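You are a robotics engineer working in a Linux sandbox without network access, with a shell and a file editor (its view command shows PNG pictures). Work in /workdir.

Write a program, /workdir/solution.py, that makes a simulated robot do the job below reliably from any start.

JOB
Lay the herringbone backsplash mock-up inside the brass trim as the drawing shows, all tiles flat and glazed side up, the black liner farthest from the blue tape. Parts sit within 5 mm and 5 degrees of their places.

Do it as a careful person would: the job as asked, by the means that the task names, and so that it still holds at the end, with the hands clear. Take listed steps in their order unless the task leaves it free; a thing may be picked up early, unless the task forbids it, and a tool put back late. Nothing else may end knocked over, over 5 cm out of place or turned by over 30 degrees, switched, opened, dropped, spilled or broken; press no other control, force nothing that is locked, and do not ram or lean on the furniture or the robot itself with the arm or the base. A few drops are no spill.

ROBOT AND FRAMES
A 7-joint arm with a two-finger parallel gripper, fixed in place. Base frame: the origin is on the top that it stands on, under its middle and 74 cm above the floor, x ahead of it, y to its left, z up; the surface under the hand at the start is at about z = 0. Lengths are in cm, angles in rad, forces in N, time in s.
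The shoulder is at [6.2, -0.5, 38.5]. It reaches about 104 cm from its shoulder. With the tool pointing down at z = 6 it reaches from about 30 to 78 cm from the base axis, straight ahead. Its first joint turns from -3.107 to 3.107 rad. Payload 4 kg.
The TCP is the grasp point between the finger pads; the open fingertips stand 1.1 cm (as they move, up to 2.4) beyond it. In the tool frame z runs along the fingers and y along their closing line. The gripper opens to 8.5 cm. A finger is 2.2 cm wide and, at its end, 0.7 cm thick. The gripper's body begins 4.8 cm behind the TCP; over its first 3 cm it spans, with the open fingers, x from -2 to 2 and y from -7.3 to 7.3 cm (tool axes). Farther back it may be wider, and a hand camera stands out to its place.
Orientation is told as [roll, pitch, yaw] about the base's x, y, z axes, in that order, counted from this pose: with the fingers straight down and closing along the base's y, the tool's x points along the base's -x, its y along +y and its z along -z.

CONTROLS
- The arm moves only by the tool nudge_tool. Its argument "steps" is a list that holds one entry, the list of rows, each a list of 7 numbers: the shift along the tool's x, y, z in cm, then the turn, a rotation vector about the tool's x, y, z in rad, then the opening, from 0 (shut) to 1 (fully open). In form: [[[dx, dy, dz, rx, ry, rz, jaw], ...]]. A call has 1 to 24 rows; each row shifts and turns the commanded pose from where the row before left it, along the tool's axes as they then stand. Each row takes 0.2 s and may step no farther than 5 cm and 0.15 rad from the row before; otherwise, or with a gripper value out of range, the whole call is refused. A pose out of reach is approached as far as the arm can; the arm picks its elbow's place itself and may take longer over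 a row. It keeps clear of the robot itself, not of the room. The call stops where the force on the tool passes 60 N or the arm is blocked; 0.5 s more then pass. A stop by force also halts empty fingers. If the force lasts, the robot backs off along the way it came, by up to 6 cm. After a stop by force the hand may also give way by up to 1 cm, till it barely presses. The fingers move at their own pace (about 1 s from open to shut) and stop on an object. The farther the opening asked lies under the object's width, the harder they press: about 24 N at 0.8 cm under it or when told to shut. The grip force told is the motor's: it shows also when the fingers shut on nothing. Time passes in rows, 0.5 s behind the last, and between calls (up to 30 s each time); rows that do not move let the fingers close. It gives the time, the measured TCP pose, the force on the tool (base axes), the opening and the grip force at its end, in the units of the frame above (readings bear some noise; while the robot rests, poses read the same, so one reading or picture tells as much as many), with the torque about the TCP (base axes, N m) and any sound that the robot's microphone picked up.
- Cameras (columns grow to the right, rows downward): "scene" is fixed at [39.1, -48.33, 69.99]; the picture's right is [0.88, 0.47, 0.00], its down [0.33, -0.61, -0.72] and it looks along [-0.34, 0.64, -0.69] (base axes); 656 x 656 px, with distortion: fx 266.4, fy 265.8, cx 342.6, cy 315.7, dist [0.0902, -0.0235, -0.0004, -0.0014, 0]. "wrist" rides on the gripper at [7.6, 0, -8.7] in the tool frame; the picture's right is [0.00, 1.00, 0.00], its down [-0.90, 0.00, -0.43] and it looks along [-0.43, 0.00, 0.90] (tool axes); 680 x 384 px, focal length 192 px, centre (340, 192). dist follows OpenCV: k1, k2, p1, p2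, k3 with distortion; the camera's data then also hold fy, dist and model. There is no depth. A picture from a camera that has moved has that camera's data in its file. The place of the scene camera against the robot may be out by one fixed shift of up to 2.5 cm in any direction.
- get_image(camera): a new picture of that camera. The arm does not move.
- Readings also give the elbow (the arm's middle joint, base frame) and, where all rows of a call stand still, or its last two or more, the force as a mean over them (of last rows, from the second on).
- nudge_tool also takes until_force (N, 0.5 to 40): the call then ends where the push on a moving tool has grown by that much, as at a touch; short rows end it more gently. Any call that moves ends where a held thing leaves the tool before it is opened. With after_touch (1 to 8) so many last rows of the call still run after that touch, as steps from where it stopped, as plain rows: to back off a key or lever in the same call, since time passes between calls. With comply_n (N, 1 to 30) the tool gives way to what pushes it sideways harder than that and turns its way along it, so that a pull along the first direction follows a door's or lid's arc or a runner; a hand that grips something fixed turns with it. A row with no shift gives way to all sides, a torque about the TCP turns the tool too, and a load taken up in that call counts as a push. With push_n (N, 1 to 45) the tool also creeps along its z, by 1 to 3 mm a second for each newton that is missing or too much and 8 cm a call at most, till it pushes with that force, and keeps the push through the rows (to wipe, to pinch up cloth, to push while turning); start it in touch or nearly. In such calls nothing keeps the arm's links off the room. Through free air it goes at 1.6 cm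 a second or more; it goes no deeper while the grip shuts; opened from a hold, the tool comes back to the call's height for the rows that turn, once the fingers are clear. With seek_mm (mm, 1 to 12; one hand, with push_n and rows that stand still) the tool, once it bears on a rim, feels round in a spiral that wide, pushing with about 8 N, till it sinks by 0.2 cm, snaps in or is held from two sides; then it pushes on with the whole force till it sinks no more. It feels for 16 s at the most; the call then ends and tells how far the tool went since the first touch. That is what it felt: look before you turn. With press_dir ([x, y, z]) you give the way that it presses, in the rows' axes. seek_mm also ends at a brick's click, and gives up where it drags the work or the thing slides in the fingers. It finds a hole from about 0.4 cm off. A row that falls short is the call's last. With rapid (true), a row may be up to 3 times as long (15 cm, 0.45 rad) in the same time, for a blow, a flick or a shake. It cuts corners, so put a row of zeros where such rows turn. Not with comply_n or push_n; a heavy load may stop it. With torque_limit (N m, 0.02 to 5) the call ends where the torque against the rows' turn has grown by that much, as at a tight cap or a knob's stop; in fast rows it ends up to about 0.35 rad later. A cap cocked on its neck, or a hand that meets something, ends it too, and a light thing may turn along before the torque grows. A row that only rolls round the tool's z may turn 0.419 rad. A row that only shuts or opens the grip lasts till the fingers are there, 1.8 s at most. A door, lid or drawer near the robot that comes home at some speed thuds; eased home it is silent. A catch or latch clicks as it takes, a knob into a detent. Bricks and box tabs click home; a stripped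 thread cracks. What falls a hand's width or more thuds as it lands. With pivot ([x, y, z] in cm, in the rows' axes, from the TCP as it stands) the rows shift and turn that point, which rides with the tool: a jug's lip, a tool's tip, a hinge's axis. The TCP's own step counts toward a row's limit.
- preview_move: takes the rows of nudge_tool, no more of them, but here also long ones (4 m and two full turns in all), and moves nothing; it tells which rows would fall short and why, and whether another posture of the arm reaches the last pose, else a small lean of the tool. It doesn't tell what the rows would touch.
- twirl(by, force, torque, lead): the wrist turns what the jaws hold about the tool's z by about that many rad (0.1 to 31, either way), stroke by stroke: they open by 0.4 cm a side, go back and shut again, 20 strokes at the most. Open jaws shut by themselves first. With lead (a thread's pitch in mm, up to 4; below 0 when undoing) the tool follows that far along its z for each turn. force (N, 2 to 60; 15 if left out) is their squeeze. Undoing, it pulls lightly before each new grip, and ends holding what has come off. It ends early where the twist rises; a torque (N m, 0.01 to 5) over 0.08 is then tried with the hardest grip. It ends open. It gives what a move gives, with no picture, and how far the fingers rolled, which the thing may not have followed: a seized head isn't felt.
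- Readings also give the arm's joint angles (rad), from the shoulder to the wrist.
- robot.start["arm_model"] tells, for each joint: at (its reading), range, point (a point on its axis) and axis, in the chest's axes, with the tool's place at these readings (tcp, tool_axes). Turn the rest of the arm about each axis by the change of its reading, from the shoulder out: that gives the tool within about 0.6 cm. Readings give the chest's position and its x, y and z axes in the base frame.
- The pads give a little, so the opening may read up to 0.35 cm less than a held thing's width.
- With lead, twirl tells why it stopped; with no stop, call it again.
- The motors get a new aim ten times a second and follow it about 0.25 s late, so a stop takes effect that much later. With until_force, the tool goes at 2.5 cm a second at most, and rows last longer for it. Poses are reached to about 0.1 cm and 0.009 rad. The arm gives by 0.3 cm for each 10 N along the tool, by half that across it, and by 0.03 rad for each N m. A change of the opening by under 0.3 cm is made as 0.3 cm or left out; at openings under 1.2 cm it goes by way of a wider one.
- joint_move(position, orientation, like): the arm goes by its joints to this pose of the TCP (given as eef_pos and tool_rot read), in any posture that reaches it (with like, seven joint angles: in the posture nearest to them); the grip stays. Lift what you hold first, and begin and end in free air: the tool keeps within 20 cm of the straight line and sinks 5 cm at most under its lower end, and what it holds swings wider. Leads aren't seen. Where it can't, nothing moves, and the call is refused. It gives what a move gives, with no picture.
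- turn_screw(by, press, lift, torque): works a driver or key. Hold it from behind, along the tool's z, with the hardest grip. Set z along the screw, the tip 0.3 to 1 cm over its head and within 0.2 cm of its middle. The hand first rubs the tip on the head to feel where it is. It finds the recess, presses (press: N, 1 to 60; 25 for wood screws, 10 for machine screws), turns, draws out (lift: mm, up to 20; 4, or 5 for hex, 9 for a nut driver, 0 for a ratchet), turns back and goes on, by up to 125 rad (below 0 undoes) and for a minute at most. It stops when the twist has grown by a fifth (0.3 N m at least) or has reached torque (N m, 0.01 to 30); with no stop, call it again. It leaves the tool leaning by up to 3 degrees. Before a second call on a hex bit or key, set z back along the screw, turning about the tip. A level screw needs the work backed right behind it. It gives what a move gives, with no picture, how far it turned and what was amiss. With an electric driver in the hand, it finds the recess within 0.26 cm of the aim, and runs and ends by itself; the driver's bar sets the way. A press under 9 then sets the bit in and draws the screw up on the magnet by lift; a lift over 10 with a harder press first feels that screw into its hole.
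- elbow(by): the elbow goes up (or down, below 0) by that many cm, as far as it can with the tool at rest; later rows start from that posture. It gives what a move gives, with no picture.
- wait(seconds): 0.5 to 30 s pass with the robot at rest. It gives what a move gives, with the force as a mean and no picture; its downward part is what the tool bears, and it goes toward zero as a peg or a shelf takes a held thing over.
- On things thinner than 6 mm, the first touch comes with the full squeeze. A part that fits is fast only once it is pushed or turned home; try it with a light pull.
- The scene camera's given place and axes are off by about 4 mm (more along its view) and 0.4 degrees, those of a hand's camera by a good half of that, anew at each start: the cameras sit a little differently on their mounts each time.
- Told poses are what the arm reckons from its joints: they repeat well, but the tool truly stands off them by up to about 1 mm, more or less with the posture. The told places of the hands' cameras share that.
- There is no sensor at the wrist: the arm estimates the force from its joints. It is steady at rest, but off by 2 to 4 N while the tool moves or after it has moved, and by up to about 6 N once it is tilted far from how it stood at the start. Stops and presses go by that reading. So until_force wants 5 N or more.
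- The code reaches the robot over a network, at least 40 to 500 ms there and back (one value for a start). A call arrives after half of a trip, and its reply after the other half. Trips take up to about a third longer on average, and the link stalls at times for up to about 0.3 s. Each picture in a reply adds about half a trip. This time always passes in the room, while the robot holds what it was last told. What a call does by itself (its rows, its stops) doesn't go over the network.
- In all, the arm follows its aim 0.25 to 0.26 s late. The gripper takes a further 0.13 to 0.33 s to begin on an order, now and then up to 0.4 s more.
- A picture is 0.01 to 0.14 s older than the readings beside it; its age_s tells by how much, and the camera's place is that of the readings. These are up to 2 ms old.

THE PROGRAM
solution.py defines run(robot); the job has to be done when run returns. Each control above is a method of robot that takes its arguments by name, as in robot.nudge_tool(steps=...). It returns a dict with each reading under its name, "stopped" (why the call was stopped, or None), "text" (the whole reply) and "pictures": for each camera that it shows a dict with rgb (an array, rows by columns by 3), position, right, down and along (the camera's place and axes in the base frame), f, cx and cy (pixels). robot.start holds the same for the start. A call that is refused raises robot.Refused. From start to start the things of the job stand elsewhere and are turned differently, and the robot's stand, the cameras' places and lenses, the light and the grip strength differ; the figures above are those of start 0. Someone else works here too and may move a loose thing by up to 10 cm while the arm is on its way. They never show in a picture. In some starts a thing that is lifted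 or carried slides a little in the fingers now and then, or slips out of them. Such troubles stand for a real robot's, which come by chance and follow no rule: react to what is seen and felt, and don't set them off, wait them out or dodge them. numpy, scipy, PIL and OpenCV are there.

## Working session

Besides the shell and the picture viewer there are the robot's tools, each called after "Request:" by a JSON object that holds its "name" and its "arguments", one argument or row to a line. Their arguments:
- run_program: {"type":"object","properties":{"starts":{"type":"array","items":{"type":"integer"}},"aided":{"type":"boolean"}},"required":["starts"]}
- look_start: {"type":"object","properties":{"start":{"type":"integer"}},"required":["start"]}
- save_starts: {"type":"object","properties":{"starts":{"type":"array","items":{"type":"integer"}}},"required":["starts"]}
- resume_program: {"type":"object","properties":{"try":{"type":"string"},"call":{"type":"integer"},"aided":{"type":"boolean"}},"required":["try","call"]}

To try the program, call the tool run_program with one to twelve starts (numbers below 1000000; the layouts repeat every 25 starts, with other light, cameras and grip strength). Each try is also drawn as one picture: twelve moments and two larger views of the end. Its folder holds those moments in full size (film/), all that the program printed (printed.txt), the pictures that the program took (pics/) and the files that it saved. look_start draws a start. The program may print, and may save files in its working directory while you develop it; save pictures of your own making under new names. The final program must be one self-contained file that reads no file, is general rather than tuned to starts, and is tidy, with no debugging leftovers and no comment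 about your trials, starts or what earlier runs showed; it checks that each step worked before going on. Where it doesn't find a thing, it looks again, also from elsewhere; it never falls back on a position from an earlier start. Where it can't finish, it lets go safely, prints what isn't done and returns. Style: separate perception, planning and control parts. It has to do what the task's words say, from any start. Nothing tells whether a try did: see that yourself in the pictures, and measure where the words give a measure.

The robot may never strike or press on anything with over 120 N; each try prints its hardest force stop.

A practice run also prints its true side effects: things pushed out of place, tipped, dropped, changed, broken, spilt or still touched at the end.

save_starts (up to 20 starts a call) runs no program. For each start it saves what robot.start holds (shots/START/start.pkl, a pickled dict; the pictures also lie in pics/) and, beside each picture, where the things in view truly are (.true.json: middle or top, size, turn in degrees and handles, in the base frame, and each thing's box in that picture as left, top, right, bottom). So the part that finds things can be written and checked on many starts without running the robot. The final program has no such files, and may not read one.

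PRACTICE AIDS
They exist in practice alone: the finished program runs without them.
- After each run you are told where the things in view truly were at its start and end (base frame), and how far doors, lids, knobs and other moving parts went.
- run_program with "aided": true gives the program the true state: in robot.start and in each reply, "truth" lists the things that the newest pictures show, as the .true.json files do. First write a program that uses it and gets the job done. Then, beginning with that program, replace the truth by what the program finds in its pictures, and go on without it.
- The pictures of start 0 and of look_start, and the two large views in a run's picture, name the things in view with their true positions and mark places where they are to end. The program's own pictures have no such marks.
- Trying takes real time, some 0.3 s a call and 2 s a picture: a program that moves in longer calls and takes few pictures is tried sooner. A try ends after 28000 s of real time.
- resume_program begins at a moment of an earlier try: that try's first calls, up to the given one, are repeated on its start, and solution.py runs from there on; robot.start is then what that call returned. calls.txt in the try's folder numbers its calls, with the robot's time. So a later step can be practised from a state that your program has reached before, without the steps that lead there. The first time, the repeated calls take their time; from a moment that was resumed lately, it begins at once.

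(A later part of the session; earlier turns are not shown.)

```bash
cd /workdir && cp -r src src_v6 && python3 dev/mk.py && cat src/a_head.py src/b_view.py src/c_fit.py
```

```text
1866 lines
"""Lays the herringbone mock-up shown on the easel inside the brass trim.

Perception finds the board, the drawing and the loose parts in wrist pictures. Planning
chooses the laying order, the grips and the paths. Control moves the arm and checks each step.
Lengths are in cm, angles in rad; poses are 4 x 4 matrices in the base frame.
"""
import copy
import itertools
from dataclasses import dataclass, field

import cv2
import numpy as np
from scipy.spatial.transform import Rotation

# Parts: length, width, height. A part's pose sits in the middle of its top, x along its length.
SIZES = {"long": (10.3, 5.1, 1.2), "square": (5.1, 5.1, 1.2), "liner": (25.9, 1.6, 2.0)}
STOCK = {("long", "green"): 4, ("long", "white"): 4, ("square", "green"): 2,
         ("square", "white"): 2, ("liner", "black"): 1}
BEVEL = 0.06     # the visible outline lies this far inside
GLAZE = {"white": 0.75, "green": 0.3}     # how far the glaze shows down a tile's sides

# Board: its pose sits in the middle of its top, x to the right and y away from the blue tape.
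BOARD_HALF = np.array([15.25, 13.5])
BOARD_TOP = 1.28
FIELD_HALF = np.array([13.05, 11.3])
TRIM_WIDTH = 0.6
TRIM_HEIGHT = 0.6
COLUMNS, ROWS, CELL = 5, 4, 5.2

# Drawing: its pose sits in the middle of the ochre frame, x to the right and y up the sheet.
FRAME_HALF = np.array([14.6, 12.75])
FRAME_HEIGHT = 14.45
SHEET_TILT = np.radians(60)
DRAWN_CELL, DRAWN_BOTTOM = 5.62, -12.15
EASEL = (-26.8, -8.4, 0.0), (15.4, 11.1, 26.6)

# Robot.
SHOULDER = np.array([6.0, 0.0, 38.5])
UPPER_ARM, FOREARM, HAND = 42.08, 31.43, 30.95
FULL_OPENING = 8.5
TIP_THICKNESS, TIP_LENGTH, FINGER_THICKNESS = 0.7, 0.55, 1.25     # a finger is thinner at its very end
CAMERA = np.array([[0, -0.9027, -0.4303, 7.59], [1, 0, 0, 0], [0, -0.4303, 0.9027, -8.79], [0, 0, 0, 1]])
STAND = [((-9.0, -12.7, 7.0), (12.5, 22.0, 10.0)),
         ((-10.0, -10.0, 0.0), (11.0, 10.0, 7.0)),
         ((1.0, -5.0, 10.0), (11.0, 5.0, 44.0)),
         ((-9.0, 14.0, 10.0), (-3.0, 20.0, 90.0))]


# ----------------------------------------------------------------------------- geometry

def wrap(angle, period=2 * np.pi):
    return (angle + period / 2) % period - period / 2


def pose(position=(0, 0, 0), yaw=0.0, pitch=0.0, roll=0.0):
    T = np.eye(4)
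    T[:3, :3] = Rotation.from_euler("xyz", [roll, pitch, yaw]).as_matrix()
    T[:3, 3] = position
    return T


def motion(vector):
    """The pose for a shift and a rotation vector."""
    T = pose(vector[:3])
    T[:3, :3] = Rotation.from_rotvec(vector[3:]).as_matrix()
    return T


def vector_of(T):
    return np.r_[T[:3, 3], Rotation.from_matrix(T[:3, :3]).as_rotvec()]


def between(A, B):
    """B as seen from A."""
    return np.linalg.inv(A) @ B


def is_near(A, B, distance, angle):
    change = vector_of(between(A, B))
    return np.linalg.norm(change[:3]) < distance and np.linalg.norm(change[3:]) < angle


def apply(T, points):
    return np.asarray(points, float) @ T[:3, :3].T + T[:3, 3]


def local(T, points):
    return (np.asarray(points, float) - T[:3, 3]) @ T[:3, :3]


def raised(T, height):
    return pose((0, 0, height)) @ T


def yaw_of(T):
    return np.arctan2(T[1, 0], T[0, 0])


def polar(point):
    """Radius and azimuth about the arm's first joint."""
    x, y = point[:2] - SHOULDER[:2]
    return np.hypot(x, y), np.arctan2(y, x)


def around(radius, azimuth, z):
    return np.r_[SHOULDER[:2] + radius * np.array([np.cos(azimuth), np.sin(azimuth)]), z]


def box_points(low, high, step):
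    axes = [np.linspace(a, b, int(np.ceil((b - a) / step)) + 1) for a, b in zip(low, high)]
    return np.stack(np.meshgrid(*axes), -1).reshape(-1, 3)


def rectangle(half, z=0.0):
    return np.array([(-1, 1, 1), (1, 1, 1), (1, -1, 1), (-1, -1, 1)]) * (half[0], half[1], z)


def box_distance(points, low, high):
    """Distance of points from a box, below zero inside it."""
    out = np.maximum(np.subtract(low, points), np.subtract(points, high))
    return np.linalg.norm(np.maximum(out, 0), axis=-1) + np.minimum(out.max(-1), 0)


def fingertip(opening):
    """How far the fingertips stand beyond the TCP."""
    return float(np.interp(opening, [1.7, 3.5, 5.1, 6.4, 8.5], [2.4, 2.3, 2.07, 1.8, 1.1]))


def gripper_pieces(opening):
    """Corner points of the convex pieces of fingers, linkage and palm in the tool frame."""
    def slab(half_x, y0, y1, z):
        return [(x, y, z) for x in (-half_x, half_x) for y in (y0, y1)]

    z, y = fingertip(opening), opening / 2
    side = [slab(1.1, y, y + 0.7, z) + slab(1.1, y, y + 1.3, z - 3.8),
            slab(1.4, y, y + 1.5, z - 3.8) + slab(1.9, y - 0.3, y + 1.5, z - 4.6) + slab(1.4, y, y + 3, z - 5.2),
            slab(1.9, y - 0.3, y + 3, z - 5.2) + slab(1.9, 0.6, 5.5, -8.5)]
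    palm = slab(2, -3, 3, -5) + slab(3.7, -4, 4, -8.3)
    return [np.array(piece) * (1, sign, 1) for piece in side for sign in (-1, 1)] + [np.array(palm)]


@dataclass(eq=False)
class Part:
    kind: str
    colour: str
    pose: np.ndarray
    lost: bool = False      # whether it is only known to be somewhere near pose
    found_at: list = field(default_factory=list)      # where searches have put it since it was last held

    @property
    def box(self):
        length, width, height = SIZES[self.kind]
        return (-length / 2, -width / 2, -height), (length / 2, width / 2, 0.0)

    @property
    def turns(self):
        """The turns about its upright that leave it looking the same."""
        return [pose(yaw=yaw) for yaw in np.arange(0, 6, np.pi / 2 if self.kind == "square" else np.pi)]

    def points(self, step=30.0):
        return apply(self.pose, box_points(*self.box, step))

    @property
    def top(self):
        return self.points()[:, 2].max()

    def distance(self, points):
        """Distance of points from its footprint, below zero inside."""
        return box_distance(local(self.pose, points)[..., :2], *np.array(self.box)[:, :2])

    def at(self, T):
        return Part(self.kind, self.colour, T)

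    def flat_on(self, floor):
        return self.at(pose((*self.pose[:2, 3], floor + SIZES[self.kind][2]), yaw_of(self.pose)))

    def turned_like(self, T):
        """Its pose, turned so as to point most nearly the way that T does."""
        return max((self.pose @ turn for turn in self.turns), key=lambda option: option[:3, 0] @ T[:3, 0])


# ----------------------------------------------------------------------------- perception

class View:
    """A wrist picture with its camera's pose and a mask of what is not hidden."""

    def __init__(self, picture, opening, mount=np.eye(4), screens=()):
        self.rgb = picture["rgb"].astype(np.float32)
        self.focal = picture["f"]
        self.centre = np.array([picture["cx"], picture["cy"]]) - 0.5
        self.told = pose(picture["position"])
        axes = np.array([picture["right"], picture["down"], picture["along"]]).T
        self.told[:3, :3] = Rotation.from_matrix(axes).as_matrix()
        self.tool = self.told @ np.linalg.inv(CAMERA)
        self.opening = opening
        self.calibrate(mount, screens)

    def calibrate(self, mount, screens=()):
        """Applies the camera's mounting error and masks the gripper, the stand and the screens."""
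        self.camera = self.told @ mount
        self.hidden = np.zeros(self.rgb.shape[:2], np.uint8)
        for piece in gripper_pieces(self.opening):
            self.hide(apply(self.tool, piece), 5)
        for points in [box_points(low, high, 4) for low, high in STAND] + list(screens):
            self.hide(points, 2)

    def hide(self, points, margin):
        points = points[local(self.camera, points)[:, 2] > 1]
        if len(points):
            hull = cv2.convexHull(self.project(points).round().astype(np.int32))
            cv2.fillConvexPoly(self.hidden, hull, 1)
            cv2.polylines(self.hidden, [hull], True, 1, 2 * margin)

    def without(self, parts):
        """The same view with these parts masked."""
        other = copy.copy(self)
        other.hidden = self.hidden.copy()
        for part in parts:
            other.hide(part.points(3), 1)
        return other

    def blind_to(self, outlines):
        """The same view with these outlines masked."""
        other = copy.copy(self)
        other.hidden = self.hidden.copy()
        for outline in outlines:
            if local(self.camera, outline)[:, 2].min() > 1:
                cv2.polylines(other.hidden, [self.project(outline).round().astype(np.int32)], True, 1, 2)
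        return other

    def project(self, points, camera=None):
        seen = local(self.camera if camera is None else camera, points)
        return seen[..., :2] / np.maximum(seen[..., 2:], 0.01) * self.focal + self.centre

    def sees(self, pixels):
        height, width = self.hidden.shape
        column = np.clip(pixels[..., 0], 0, width - 1).round().astype(int)
        row = np.clip(pixels[..., 1], 0, height - 1).round().astype(int)
        inside = (column > 2) & (column < width - 3) & (row > 2) & (row < height - 3)
        return inside & (self.hidden[row, column] == 0)

    def sample(self, pixels):
        maps = np.clip(pixels, -9, 9999).astype(np.float32).reshape(-1, pixels.shape[-2], 2)
        colours = cv2.remap(self.rgb, maps, None, cv2.INTER_CUBIC, borderMode=cv2.BORDER_REPLICATE)
        return np.maximum(colours, 0).reshape(*pixels.shape[:-1], 3)

    def colours(self, points):
        """Colours at these points, NaN where hidden or seen at a grazing angle."""
        pixels = self.project(points)
        rays = self.camera[:3, 3] - points
        steep = rays[..., 2] > 0.5 * np.linalg.norm(rays, axis=-1)
        return np.where((steep & self.sees(pixels))[..., None], self.sample(pixels), np.nan)


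def tones(rgb):
    """Warmth, greenness and lightness, on a logarithmic scale so that exposure drops out."""
    red, green, blue = np.moveaxis(np.log(rgb + 20), -1, 0)
    return np.stack([red - blue, green - red, (red + green + blue) / 3], -1)


def median_colours(views, points):
    """The median colour of points over all views that see them, NaN where none does."""
    stack = np.sort([view.colours(points) for view in views], axis=0)
    count = np.isfinite(stack).sum(0, keepdims=True)
    middle = [np.take_along_axis(stack, np.maximum(index, 0), 0)[0] for index in ((count - 1) // 2, count // 2)]
    return (middle[0] + middle[1]) / 2


def against_wood(across, along):
    """Contrast of a thing on the table, from the steps in tone across and along its edge."""
    colour = across[..., 0] - across[..., 1] - along[..., 0] - along[..., 1]
    return np.maximum(colour, 0) + 0.3 * np.maximum(np.abs(across[..., 2]) - along[..., 2], 0)


def against_anything(across, along):
    return np.maximum(np.abs(across) - along, 0).sum(-1)


def find_rectangles(views, centre, half, z, shapes, cell=0.3, contrast=against_wood):
    """Searches a top view for rectangles of the given sizes that stand out on all sides.

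    Returns (score, name, pose), best first. A score of 1 is a clear outline all round.
    """
    count = 2 * int(half / cell) + 1
    offsets = (np.arange(count) - count // 2) * cell
    x, y = np.meshgrid(centre[0] + offsets, centre[1] + offsets)
    top = tones(median_colours(views, np.stack([x, y, np.full_like(x, z)], -1))).astype(np.float32)
    middle, size = (count // 2, count // 2), (count, count)
    best = {name: (np.zeros(size, np.float32), np.zeros(size)) for name in shapes}
    for degrees in range(0, 180, 3):
        turn = cv2.getRotationMatrix2D(middle, degrees, 1)
        turned = cv2.warpAffine(top, turn, size, borderValue=(np.nan,) * 3)
        edges = edge_maps(turned, contrast)
        for name, shape in shapes.items():
            score = cv2.warpAffine(outline_score(edges, np.array(shape) / 2, cell), turn, size,
                                   flags=cv2.INTER_LINEAR | cv2.WARP_INVERSE_MAP)
            scores, angles = best[name]
            angles[score > scores] = np.radians(degrees)
            np.maximum(scores, score, out=scores)
    found = []
    for name, (scores, angles) in best.items():
        peaks = (scores > 0.42) & (scores == cv2.dilate(scores, np.ones((9, 9), np.uint8)))
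        found += [(float(scores[i, j]), name, pose((x[i, j], y[i, j], z), angles[i, j])) for i, j in np.argwhere(peaks)]
    return sorted(found, key=lambda item: -item[0])


def edge_maps(top, contrast):
    """For each outward direction, how much each pixel looks like the edge of a thing."""
    steps = [np.roll(top, -2, 1 - axis) - np.roll(top, 2, 1 - axis) for axis in (0, 1)]
    return {(axis, sign): np.nan_to_num(np.tanh(contrast(sign * steps[axis], np.abs(steps[1 - axis])) / 0.2), nan=0.4)
            for axis, sign in itertools.product((0, 1), (1, -1))}


def outline_score(edges, half, cell):
    """Halfway between the mean and the weakest of the 5 cm stretches of a rectangle's outline."""
    stretches = []
    for (axis, sign), strength in edges.items():
        count = max(1, round(half[1 - axis] / 2.5))
        length = 2 * half[1 - axis] / count
        strength = cv2.blur(strength, (1, 2 * int(0.4 * length / cell) + 1)[::1 - 2 * axis])
        for along in (np.arange(count) + 0.5) * length - half[1 - axis]:
            shift = np.round(np.array([sign * half[axis], along])[::1 - 2 * axis] / cell).astype(int)
            stretches.append(np.roll(strength, -shift, (1, 0)))
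    return (sum(stretches) / len(stretches) + np.minimum.reduce(stretches)) / 2


@dataclass
class Edge:
    """Sample points on a straight edge of a body, in the body's frame. response(inside, outside)
    tells how much a pair of colours looks like this edge."""
    points: np.ndarray
    along: np.ndarray
    outward: np.ndarray
    response: object


def brass_edge(inside, outside):
    return (inside - outside) @ (0.5, 0.5, -1.0)


def any_edge(inside, outside):
    return np.linalg.norm((inside - outside) @ np.array([[0.2, 0.2, 0.2], [1.0, -1.0, 0], [0.7, 0, -0.7]]).T, axis=-1)


def face_edge(inside, outside):
    """Any edge that has neither brass nor wood on its inner side."""
    return any_edge(inside, outside) * np.clip((0.6 - tones(inside)[..., 0]) / 0.2, 0, 1)


def white_edge(inside, outside):
    return 60 * (tones(inside) - tones(outside)) @ (-0.7, 0, 0.7)


def green_edge(inside, outside):
    return (inside - outside) @ (-1.5, 1.5, 0)


def joint_edge(inside, outside):
    return (inside - outside) @ (0.2, 0.2, 0.2)


def box_edges(half, eye, top, bottom, response, spacing=0.5):
    """The four sides of a box as seen from eye: the top edge of each side that faces away,
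    and the edge at the height bottom of each that faces the eye (left out if bottom is None)."""
    edges = []
    for axis, sign in itertools.product((0, 1), (1, -1)):
        outward, along = sign * np.eye(3)[axis], np.eye(3)[1 - axis]
        z = top if eye @ outward < half[axis] else bottom
        if z is not None:
            length = half[1 - axis] - 0.35
            steps = np.linspace(-length, length, max(4, int(2 * length / spacing)))
            edges.append(Edge(outward * half[axis] + steps[:, None] * along + (0, 0, z), along, outward, response))
    return edges


def trace_edge(view, camera, body, edge, reach):
    """Finds the edge in the picture within reach pixels of where the pose body puts it.

    Returns the model points found, their pixels, the normals there, and how many were in view.
    """
    pixels = view.project(apply(body, edge.points), camera)
    tangent = view.project(apply(body, edge.points + 0.05 * edge.along), camera) - pixels
    tangent /= np.linalg.norm(tangent, axis=1, keepdims=True) + 1e-9
    normal = tangent[:, ::-1] * (1, -1)
    outward = view.project(apply(body, edge.points + 0.05 * edge.outward), camera) - pixels
    normal *= np.sign(np.sum(normal * outward, 1, keepdims=True))
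    offsets = np.arange(-reach - 1, reach + 1.01, 0.25)
    lines = pixels[:, None, None] + np.arange(-1.5, 2)[:, None, None] * tangent[:, None, None]
    profile = view.sample(lines + offsets[:, None] * normal[:, None, None]).mean(1)
    strength, offsets = edge.response(profile[:, :-6], profile[:, 6:]), offsets[4:-4]
    before, peak, after = strength[:, :-2], strength[:, 1:-1], strength[:, 2:]
    merit = peak * (peak >= before) * (peak > after) * np.exp(-0.5 * (offsets / reach) ** 2)
    pick = np.arange(len(pixels)), merit.argmax(1)
    bend = np.minimum(before[pick] - 2 * peak[pick] + after[pick], -1e-6)
    shift = offsets[pick[1]] + 0.25 * np.clip(0.5 * (before[pick] - after[pick]) / bend, -1, 1)
    found = pixels + shift[:, None] * normal
    visible = view.sees(pixels)
    good = visible & view.sees(found) & (merit[pick] > 5)
    return edge.points[good], found[good], normal[good], visible.sum()


def fit_edges(views, model, edges_of, spread, reaches):
    """Fits parameters to edges. model(parameters) gives the body's pose and the cameras' poses,
    spread how far each parameter is expected to stray from zero.

    Returns the parameters and, for each edge, how many of its points agree and how many are in view.
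    """
    spread = np.asarray(spread, float)
    state, unit = np.zeros(len(spread)), np.eye(len(spread))

    def misses(trial):
        body, cameras = model(trial * spread)
        return [np.sum(normal * (found - views[index].project(apply(body, points), cameras[index])), 1)
                for index, points, found, normal, _ in traces]

    for reach in reaches:
        body, cameras = model(state * spread)
        traces = [(index, *trace_edge(view, camera, body, edge, reach))
                  for index, (view, camera) in enumerate(zip(views, cameras))
                  for edge in edges_of(local(body, camera[:3, 3]))]
        miss = np.concatenate(misses(state))
        slope = np.array([(np.concatenate(misses(state + 1e-3 * step)) - miss) / 1e-3 for step in unit]).T
        change = np.zeros(len(spread))
        for scale in np.geomspace(reach, 0.4, 6):
            weighted = slope.T / (1 + ((miss + slope @ change) / scale) ** 2)
            change = -np.linalg.solve(weighted @ slope + unit, weighted @ miss + state)
        state += change
    support = [((np.abs(miss) < 1.4).sum(), trace[-1]) for miss, trace in zip(misses(state), traces)]
    return state * spread, np.array(support)


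def fit_body(views, body, edges_of, spread, reaches):
    """The pose near body that fits the edges best, and the edges' support."""
    cameras = [view.camera for view in views]
    values, support = fit_edges(views, lambda values: (body @ motion(values), cameras), edges_of, spread, reaches)
    return body @ motion(values), support


def share(support):
    return support[:, 0].sum() / max(support[:, 1].sum(), 10)


def trim_edges(eye):
    return box_edges(FIELD_HALF + TRIM_WIDTH, eye, TRIM_HEIGHT, 0.0, brass_edge, 0.8)


def trim_outline(board, out, height):
    return apply(board, rectangle(FIELD_HALF + out, height))


def board_likeness(views, board):
    """How much the spot looks like an empty brass frame with blue tape on its near side."""
    def warmth(points):
        return tones(median_colours(views, apply(board, points)[None]))[0, :, 0]

    ridge = []
    for edge in box_edges(FIELD_HALF + TRIM_WIDTH / 2, np.zeros(3), 0.4, None, brass_edge):
        across = np.array([warmth(edge.points + shift * edge.outward) for shift in np.arange(-1.5, 1.6, 0.3)])
        profile = np.nan_to_num(across).mean(1)
        ridge.append(profile[3:-3].max() - max(profile[:3].min(), profile[-3:].min()))
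    strip = box_points((-5, -BOARD_HALF[1] + 0.3, 0), (5, -BOARD_HALF[1] + 1.3, 0), 0.4)
    bluest = [np.sort(np.nan_to_num(-warmth(strip * (1, side, 1)), nan=-1))[-20:].mean() for side in (1, -1)]
    return np.clip(np.array(ridge) / 0.25, 0, 1).mean() * np.clip((bluest[0] - bluest[1]) / 0.3, 0, 1)


def find_board(views):
    """The rough pose of the board, or None."""
    spots = find_rectangles(views, (20, 0), 65, BOARD_TOP, {"board": 2 * BOARD_HALF}, 0.4)[:8]
    options = [(score * board_likeness(views, T @ pose(yaw=turn)), T @ pose(yaw=turn))
               for score, _, T in spots for turn in (0, np.pi)]
    likeness, board = max(options, key=lambda option: option[0], default=(0, None))
    return board if likeness > 0.2 else None


def calibrate(views, board):
    """Fits the board's place and the camera's mounting error together to the trim in all views."""
    def model(values):
        mount = motion(values[3:9])
        cameras = [pose(shift) @ view.told @ mount for view, shift in zip(views, values[9:].reshape(-1, 3))]
        return board @ pose((*values[:2], 0), values[2]), cameras

    spread = np.r_[3, 3, 0.2, [0.8] * 3, [0.015] * 3, [0.03] * 3 * len(views)]
    values, support = fit_edges(views, model, trim_edges, spread, (6, 3, 2))
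    return model(values)[0], motion(values[3:9]), share(support)


def register(view, board, parts):
    """The board's pose as this view has it, which takes up the arm's own error at this posture."""
    seen, support = fit_body([view.without(parts)], board, trim_edges, (0.2, 0.2, 0, 0, 0, 0.003), (3, 2))
    return seen if share(support) > 0.5 else board
```

```bash
cd /workdir && cat src/d_things.py
```

```text
def frame_outlines(view):
    """Corner pixels, clockwise, of the four-sided patches in a view that are less blue than the paper round them,
    as ochre, green and black all are."""
    blue = np.log(view.rgb[..., 2] + 20)
    paper = cv2.morphologyEx(blue, cv2.MORPH_CLOSE, np.ones((9, 9), np.uint8))
    lines = paper - blue
    for level, depth in itertools.product(np.arange(4.4, 5.6, 0.1), (0.25, 0.12)):
        mask = ((blue < level) | (lines > depth)).astype(np.uint8)
        for contour in cv2.findContours(mask, cv2.RETR_LIST, cv2.CHAIN_APPROX_SIMPLE)[0]:
            hull = cv2.convexHull(contour)
            if cv2.contourArea(hull) > 4000:
                corners = cv2.approxPolyDP(hull, 0.02 * cv2.arcLength(hull, True), True)[:, 0]
                if len(corners) == 4:
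                    yield corners


def sheet_poses(view):
    """The rough poses of the drawing that the outlines in a view suggest, the best fitting first."""
    corners, eye, options = rectangle(FRAME_HALF), view.camera[:3, 3], []
    heights = FRAME_HEIGHT + corners[:, 1] * np.sin(SHEET_TILT)
    for outline, first in itertools.product(list(frame_outlines(view)), range(4)):
        rays = np.c_[(np.roll(outline, first, 0) - view.centre) / view.focal, np.ones(4)] @ view.camera[:3, :3].T
        points = eye + rays * ((heights - eye[2]) / np.minimum(rays[:, 2], -0.01))[:, None]
        right = points[1] + points[2] - points[0] - points[3]
        sheet = pose(points.mean(0), np.arctan2(right[1], right[0]), 0, SHEET_TILT)
        options.append((np.abs(apply(sheet, corners) - points).max(), sheet))
    return [sheet for misfit, sheet in sorted(options, key=lambda option: option[0]) if misfit < 3]


def find_drawing(view):
    """The pose of the drawing and the tiles that it shows, or None."""
    edges = box_edges(FRAME_HALF, np.zeros(3), 0, None, brass_edge, 1)
    for rough in sheet_poses(view):
        sheet, support = fit_body([view], rough, lambda _: edges, (2, 2, 2, 0.05, 0.02, 0.05), (6, 3, 2))
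        pattern = read_pattern(view, sheet) if share(support) > 0.6 else None
        if pattern:
            return sheet, pattern
    return None


def read_pattern(view, sheet):
    """The drawing's tiles as (colour, cells), or None if they do not add up to the stock."""
    def look(cell, x, y):
        x, y = np.meshgrid((cell[0] - COLUMNS // 2) * DRAWN_CELL + x, DRAWN_BOTTOM + (cell[1] + 0.5) * DRAWN_CELL + y)
        return tones(view.sample(view.project(apply(sheet, np.stack([x, y, 0 * x], -1)))))

    patch, crossing = np.linspace(-1.5, 1.5, 7), np.linspace(-1.4, 1.4, 29) + DRAWN_CELL / 2
    cells = list(itertools.product(range(COLUMNS), range(ROWS)))
    colour = {cell: "green" if np.median(look(cell, patch, patch)[..., 1]) > 0.2 else "white" for cell in cells}
    joints = []
    for cell, axis in itertools.product(cells, (0, 1)):
        other = (cell[0] + 1 - axis, cell[1] + axis)
        if colour.get(other) == colour[cell]:
            lightness = look(cell, *(crossing, patch)[::1 - 2 * axis])[..., 2].mean(axis)
            joints.append((np.median(lightness) - lightness.min(), cell, other))
    pairs = [joint[1:] for joint in sorted(joints)[:sum(n for (kind, _), n in STOCK.items() if kind == "long")]]
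    paired = [cell for pair in pairs for cell in pair]
    pattern = [(colour[tile[0]], tile) for tile in pairs + [(cell,) for cell in cells if cell not in paired]]
    kinds = [("long" if len(tile) == 2 else "square", name) for name, tile in pattern] + [("liner", "black")]
    complete = len(set(paired)) == len(paired) and all(kinds.count(key) == count for key, count in STOCK.items())
    return pattern if complete else None


def easel_frame(sheet):
    return pose((*sheet[:2, 3], 0), yaw_of(sheet))


def easel_points(sheet):
    points = box_points(*EASEL, 5)
    points[:, 1] = np.maximum(points[:, 1], EASEL[0][1] + points[:, 2] / np.tan(SHEET_TILT))
    return apply(easel_frame(sheet), points)


def adjoining(part, edge, depth, neighbours):
    """Which of an edge's points have a neighbour beside them at this depth under the part's top."""
    beside = apply(part.pose, edge.points * (1, 1, 0) + 0.4 * edge.outward - (0, 0, depth))
    return np.any([box_distance(local(other.pose, beside), *other.box) < 0 for other in neighbours], axis=0)


def tile_edges(tile, eye, neighbours):
    """A tile's outline: its top edges, but on the sides that face the eye the lower border of the glaze,
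    unless a neighbour hides it."""
    edges = box_edges(np.array(tile.box[1][:2]) - BEVEL, eye, 0.0, -GLAZE[tile.colour], face_edge)
    for edge in edges:
        jointed = adjoining(tile, edge, 0.4, neighbours)
        if np.sum(jointed) > 3:
            edge.points, edge.response = edge.points[jointed] * (1, 1, 0), joint_edge
        elif tile.colour == "white":
            edge.response = white_edge
        elif edge.points[0, 2] < 0:
            edge.response = green_edge
    return edges


def liner_edges(liner, eye, neighbours):
    """The liner's outline: the crest of its round top, but on the sides that face the eye its foot,
    or the top of the tiles that hide the foot."""
    length, width, height = SIZES["liner"]
    radius = width / 2
    edges = box_edges((length / 2, radius), eye, -BEVEL, -height, any_edge)
    for edge in edges:
        side = edge.outward[1]
        if side and side * eye[1] < radius:
            rise = np.arctan2(radius - side * eye[1], eye[2] + radius)
            edge.points[:, 1:] = side * radius * np.cos(rise), radius * (np.sin(rise) - 1)
        elif side and np.mean(adjoining(liner, edge, height - 0.6, neighbours)) > 0.5:
            edge.points[:, 1:] = side * (radius + 0.1), SIZES["long"][2] - height
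    return edges


def fit_part(views, part, spread=(0.6, 0.6, 0, 0, 0, 0.08), reaches=(5, 3, 2), neighbours=()):
    """The part's pose fitted to its edges, and how well its worst side in view is borne out."""
    def edges_of(eye):
        return (liner_edges if part.kind == "liner" else tile_edges)(part, eye, neighbours)

    fitted, support = fit_body(views, part.pose, edges_of, spread, reaches)
    agreeing, in_view = support.reshape(-1, 4, 2).sum(0).T
    shares = agreeing[in_view > 3] / in_view[in_view > 3]
    return fitted, float(0.7 * shares.min() + 0.3 * shares.mean()) if len(shares) > 1 else 0.0


def board_grey(views, board):
    """The tones of the bare board, which serve as the neutral reference."""
    points = apply(board, box_points((-10, -8, 0), (10, 8, 0), 1))[None]
    return np.nanmedian(tones(median_colours(views, points))[0], 0)


def colour_of(views, part, grey):
    """The colour of a part's face or None. Since glare spoils colours, a tile goes by its greenest spots
    and the liner by its darkest view, in which it has to be darker and colder than shadows are."""
    points = box_points(*np.array(part.box) * (0.85, 0.7, 0), 0.5) - (0, 0, 0.3 * (part.kind == "liner"))
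    faces = [tones(view.colours(apply(part.pose, points)[None]))[0] - grey for view in views]
    faces = [face[np.isfinite(face[:, 0])] for face in faces]
    faces = [face for face in faces if len(face) > 12]
    if not faces:
        return None
    if part.kind == "liner":
        return "black" if min(np.median(face @ (2, 0, 1)) for face in faces) < -0.35 else None
    return "green" if max(np.percentile(face[:, 1], 85) for face in faces) > 0.1 else "white"


def is_seen(views, part, grey, support, needed):
    """Whether a part is really there. The liner's edges change as it rolls, but its black gives it away."""
    return colour_of(views, part, grey) == "black" if part.kind == "liner" else support > needed


def find_parts(views, centre, half, grey, is_free):
    """The parts that lie on the table round centre, the clearest first. is_free(part) tells
    whether a part could lie there at all."""
    shapes = {"long": SIZES["long"][:2], "square": SIZES["square"][:2], "liner": (26.2, 2.0)}
    parts = []
    for score, kind, T in find_rectangles(views, centre, half, SIZES["long"][2], shapes):
        part = Part(kind, None, raised(T, SIZES[kind][2] - T[2, 3]))
        if score < 0.55 or not is_free(part) or any(other.distance(part.points(1)).min() < -0.6 for other in parts):
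            continue
        part.colour = colour_of(views, part, grey)
        if part.colour:
            starts = [part.at(part.pose @ pose((x, 0, 0))) for x in ((0, 0.45, -0.45) if kind == "liner" else (0,))]
            part.pose, support = max((fit_part(views, start) for start in starts), key=lambda fit: fit[1])
            if is_seen(views, part, grey, support, 0.2):
                parts.append(part)
    return parts


def fit_anyhow(views, part, others):
    """The pose of a part that may lie askew on other things, and how well it is borne out.
    The liner's round top does not show how far it is rolled."""
    roll = 0 if part.kind == "liner" else 0.08
    return fit_part(views, part, (0.4, 0.4, 0.3, roll, 0.06, 0.04), (6, 3, 2), others)


def find_strays(views, part, others, board, grey):
    """Where a part may have fallen near where it was, perhaps onto the board or onto other parts.
    Yields poses, each with a score."""
    known = [apply(other.pose, rectangle(other.box[1])) for other in others]
    known += [apply(board, rectangle(BOARD_HALF))] + [trim_outline(board, out, TRIM_HEIGHT) for out in (0, TRIM_WIDTH)]
    blind, (length, width, height) = views[0].blind_to(known), SIZES[part.kind]
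    spots = []
    for level in np.arange(5) * 0.62:
        spots += find_rectangles([blind], part.pose[:2, 3], 12 + length / 2, level + height,
                                 {part.kind: (length, width)}, 0.15, against_anything)[:4]
    straight_down = [(0.4, part.kind, part.flat_on(level).pose) for level in (0, board[2, 3])]
    for score, _, T in sorted(spots, key=lambda spot: -spot[0])[:10] + straight_down:
        T, support = fit_anyhow(views, part.at(T), others)
        if is_seen(views, part.at(T), grey, support, 0.4) and colour_of(views, part.at(T), grey) == part.colour:
            yield T, score + support
```

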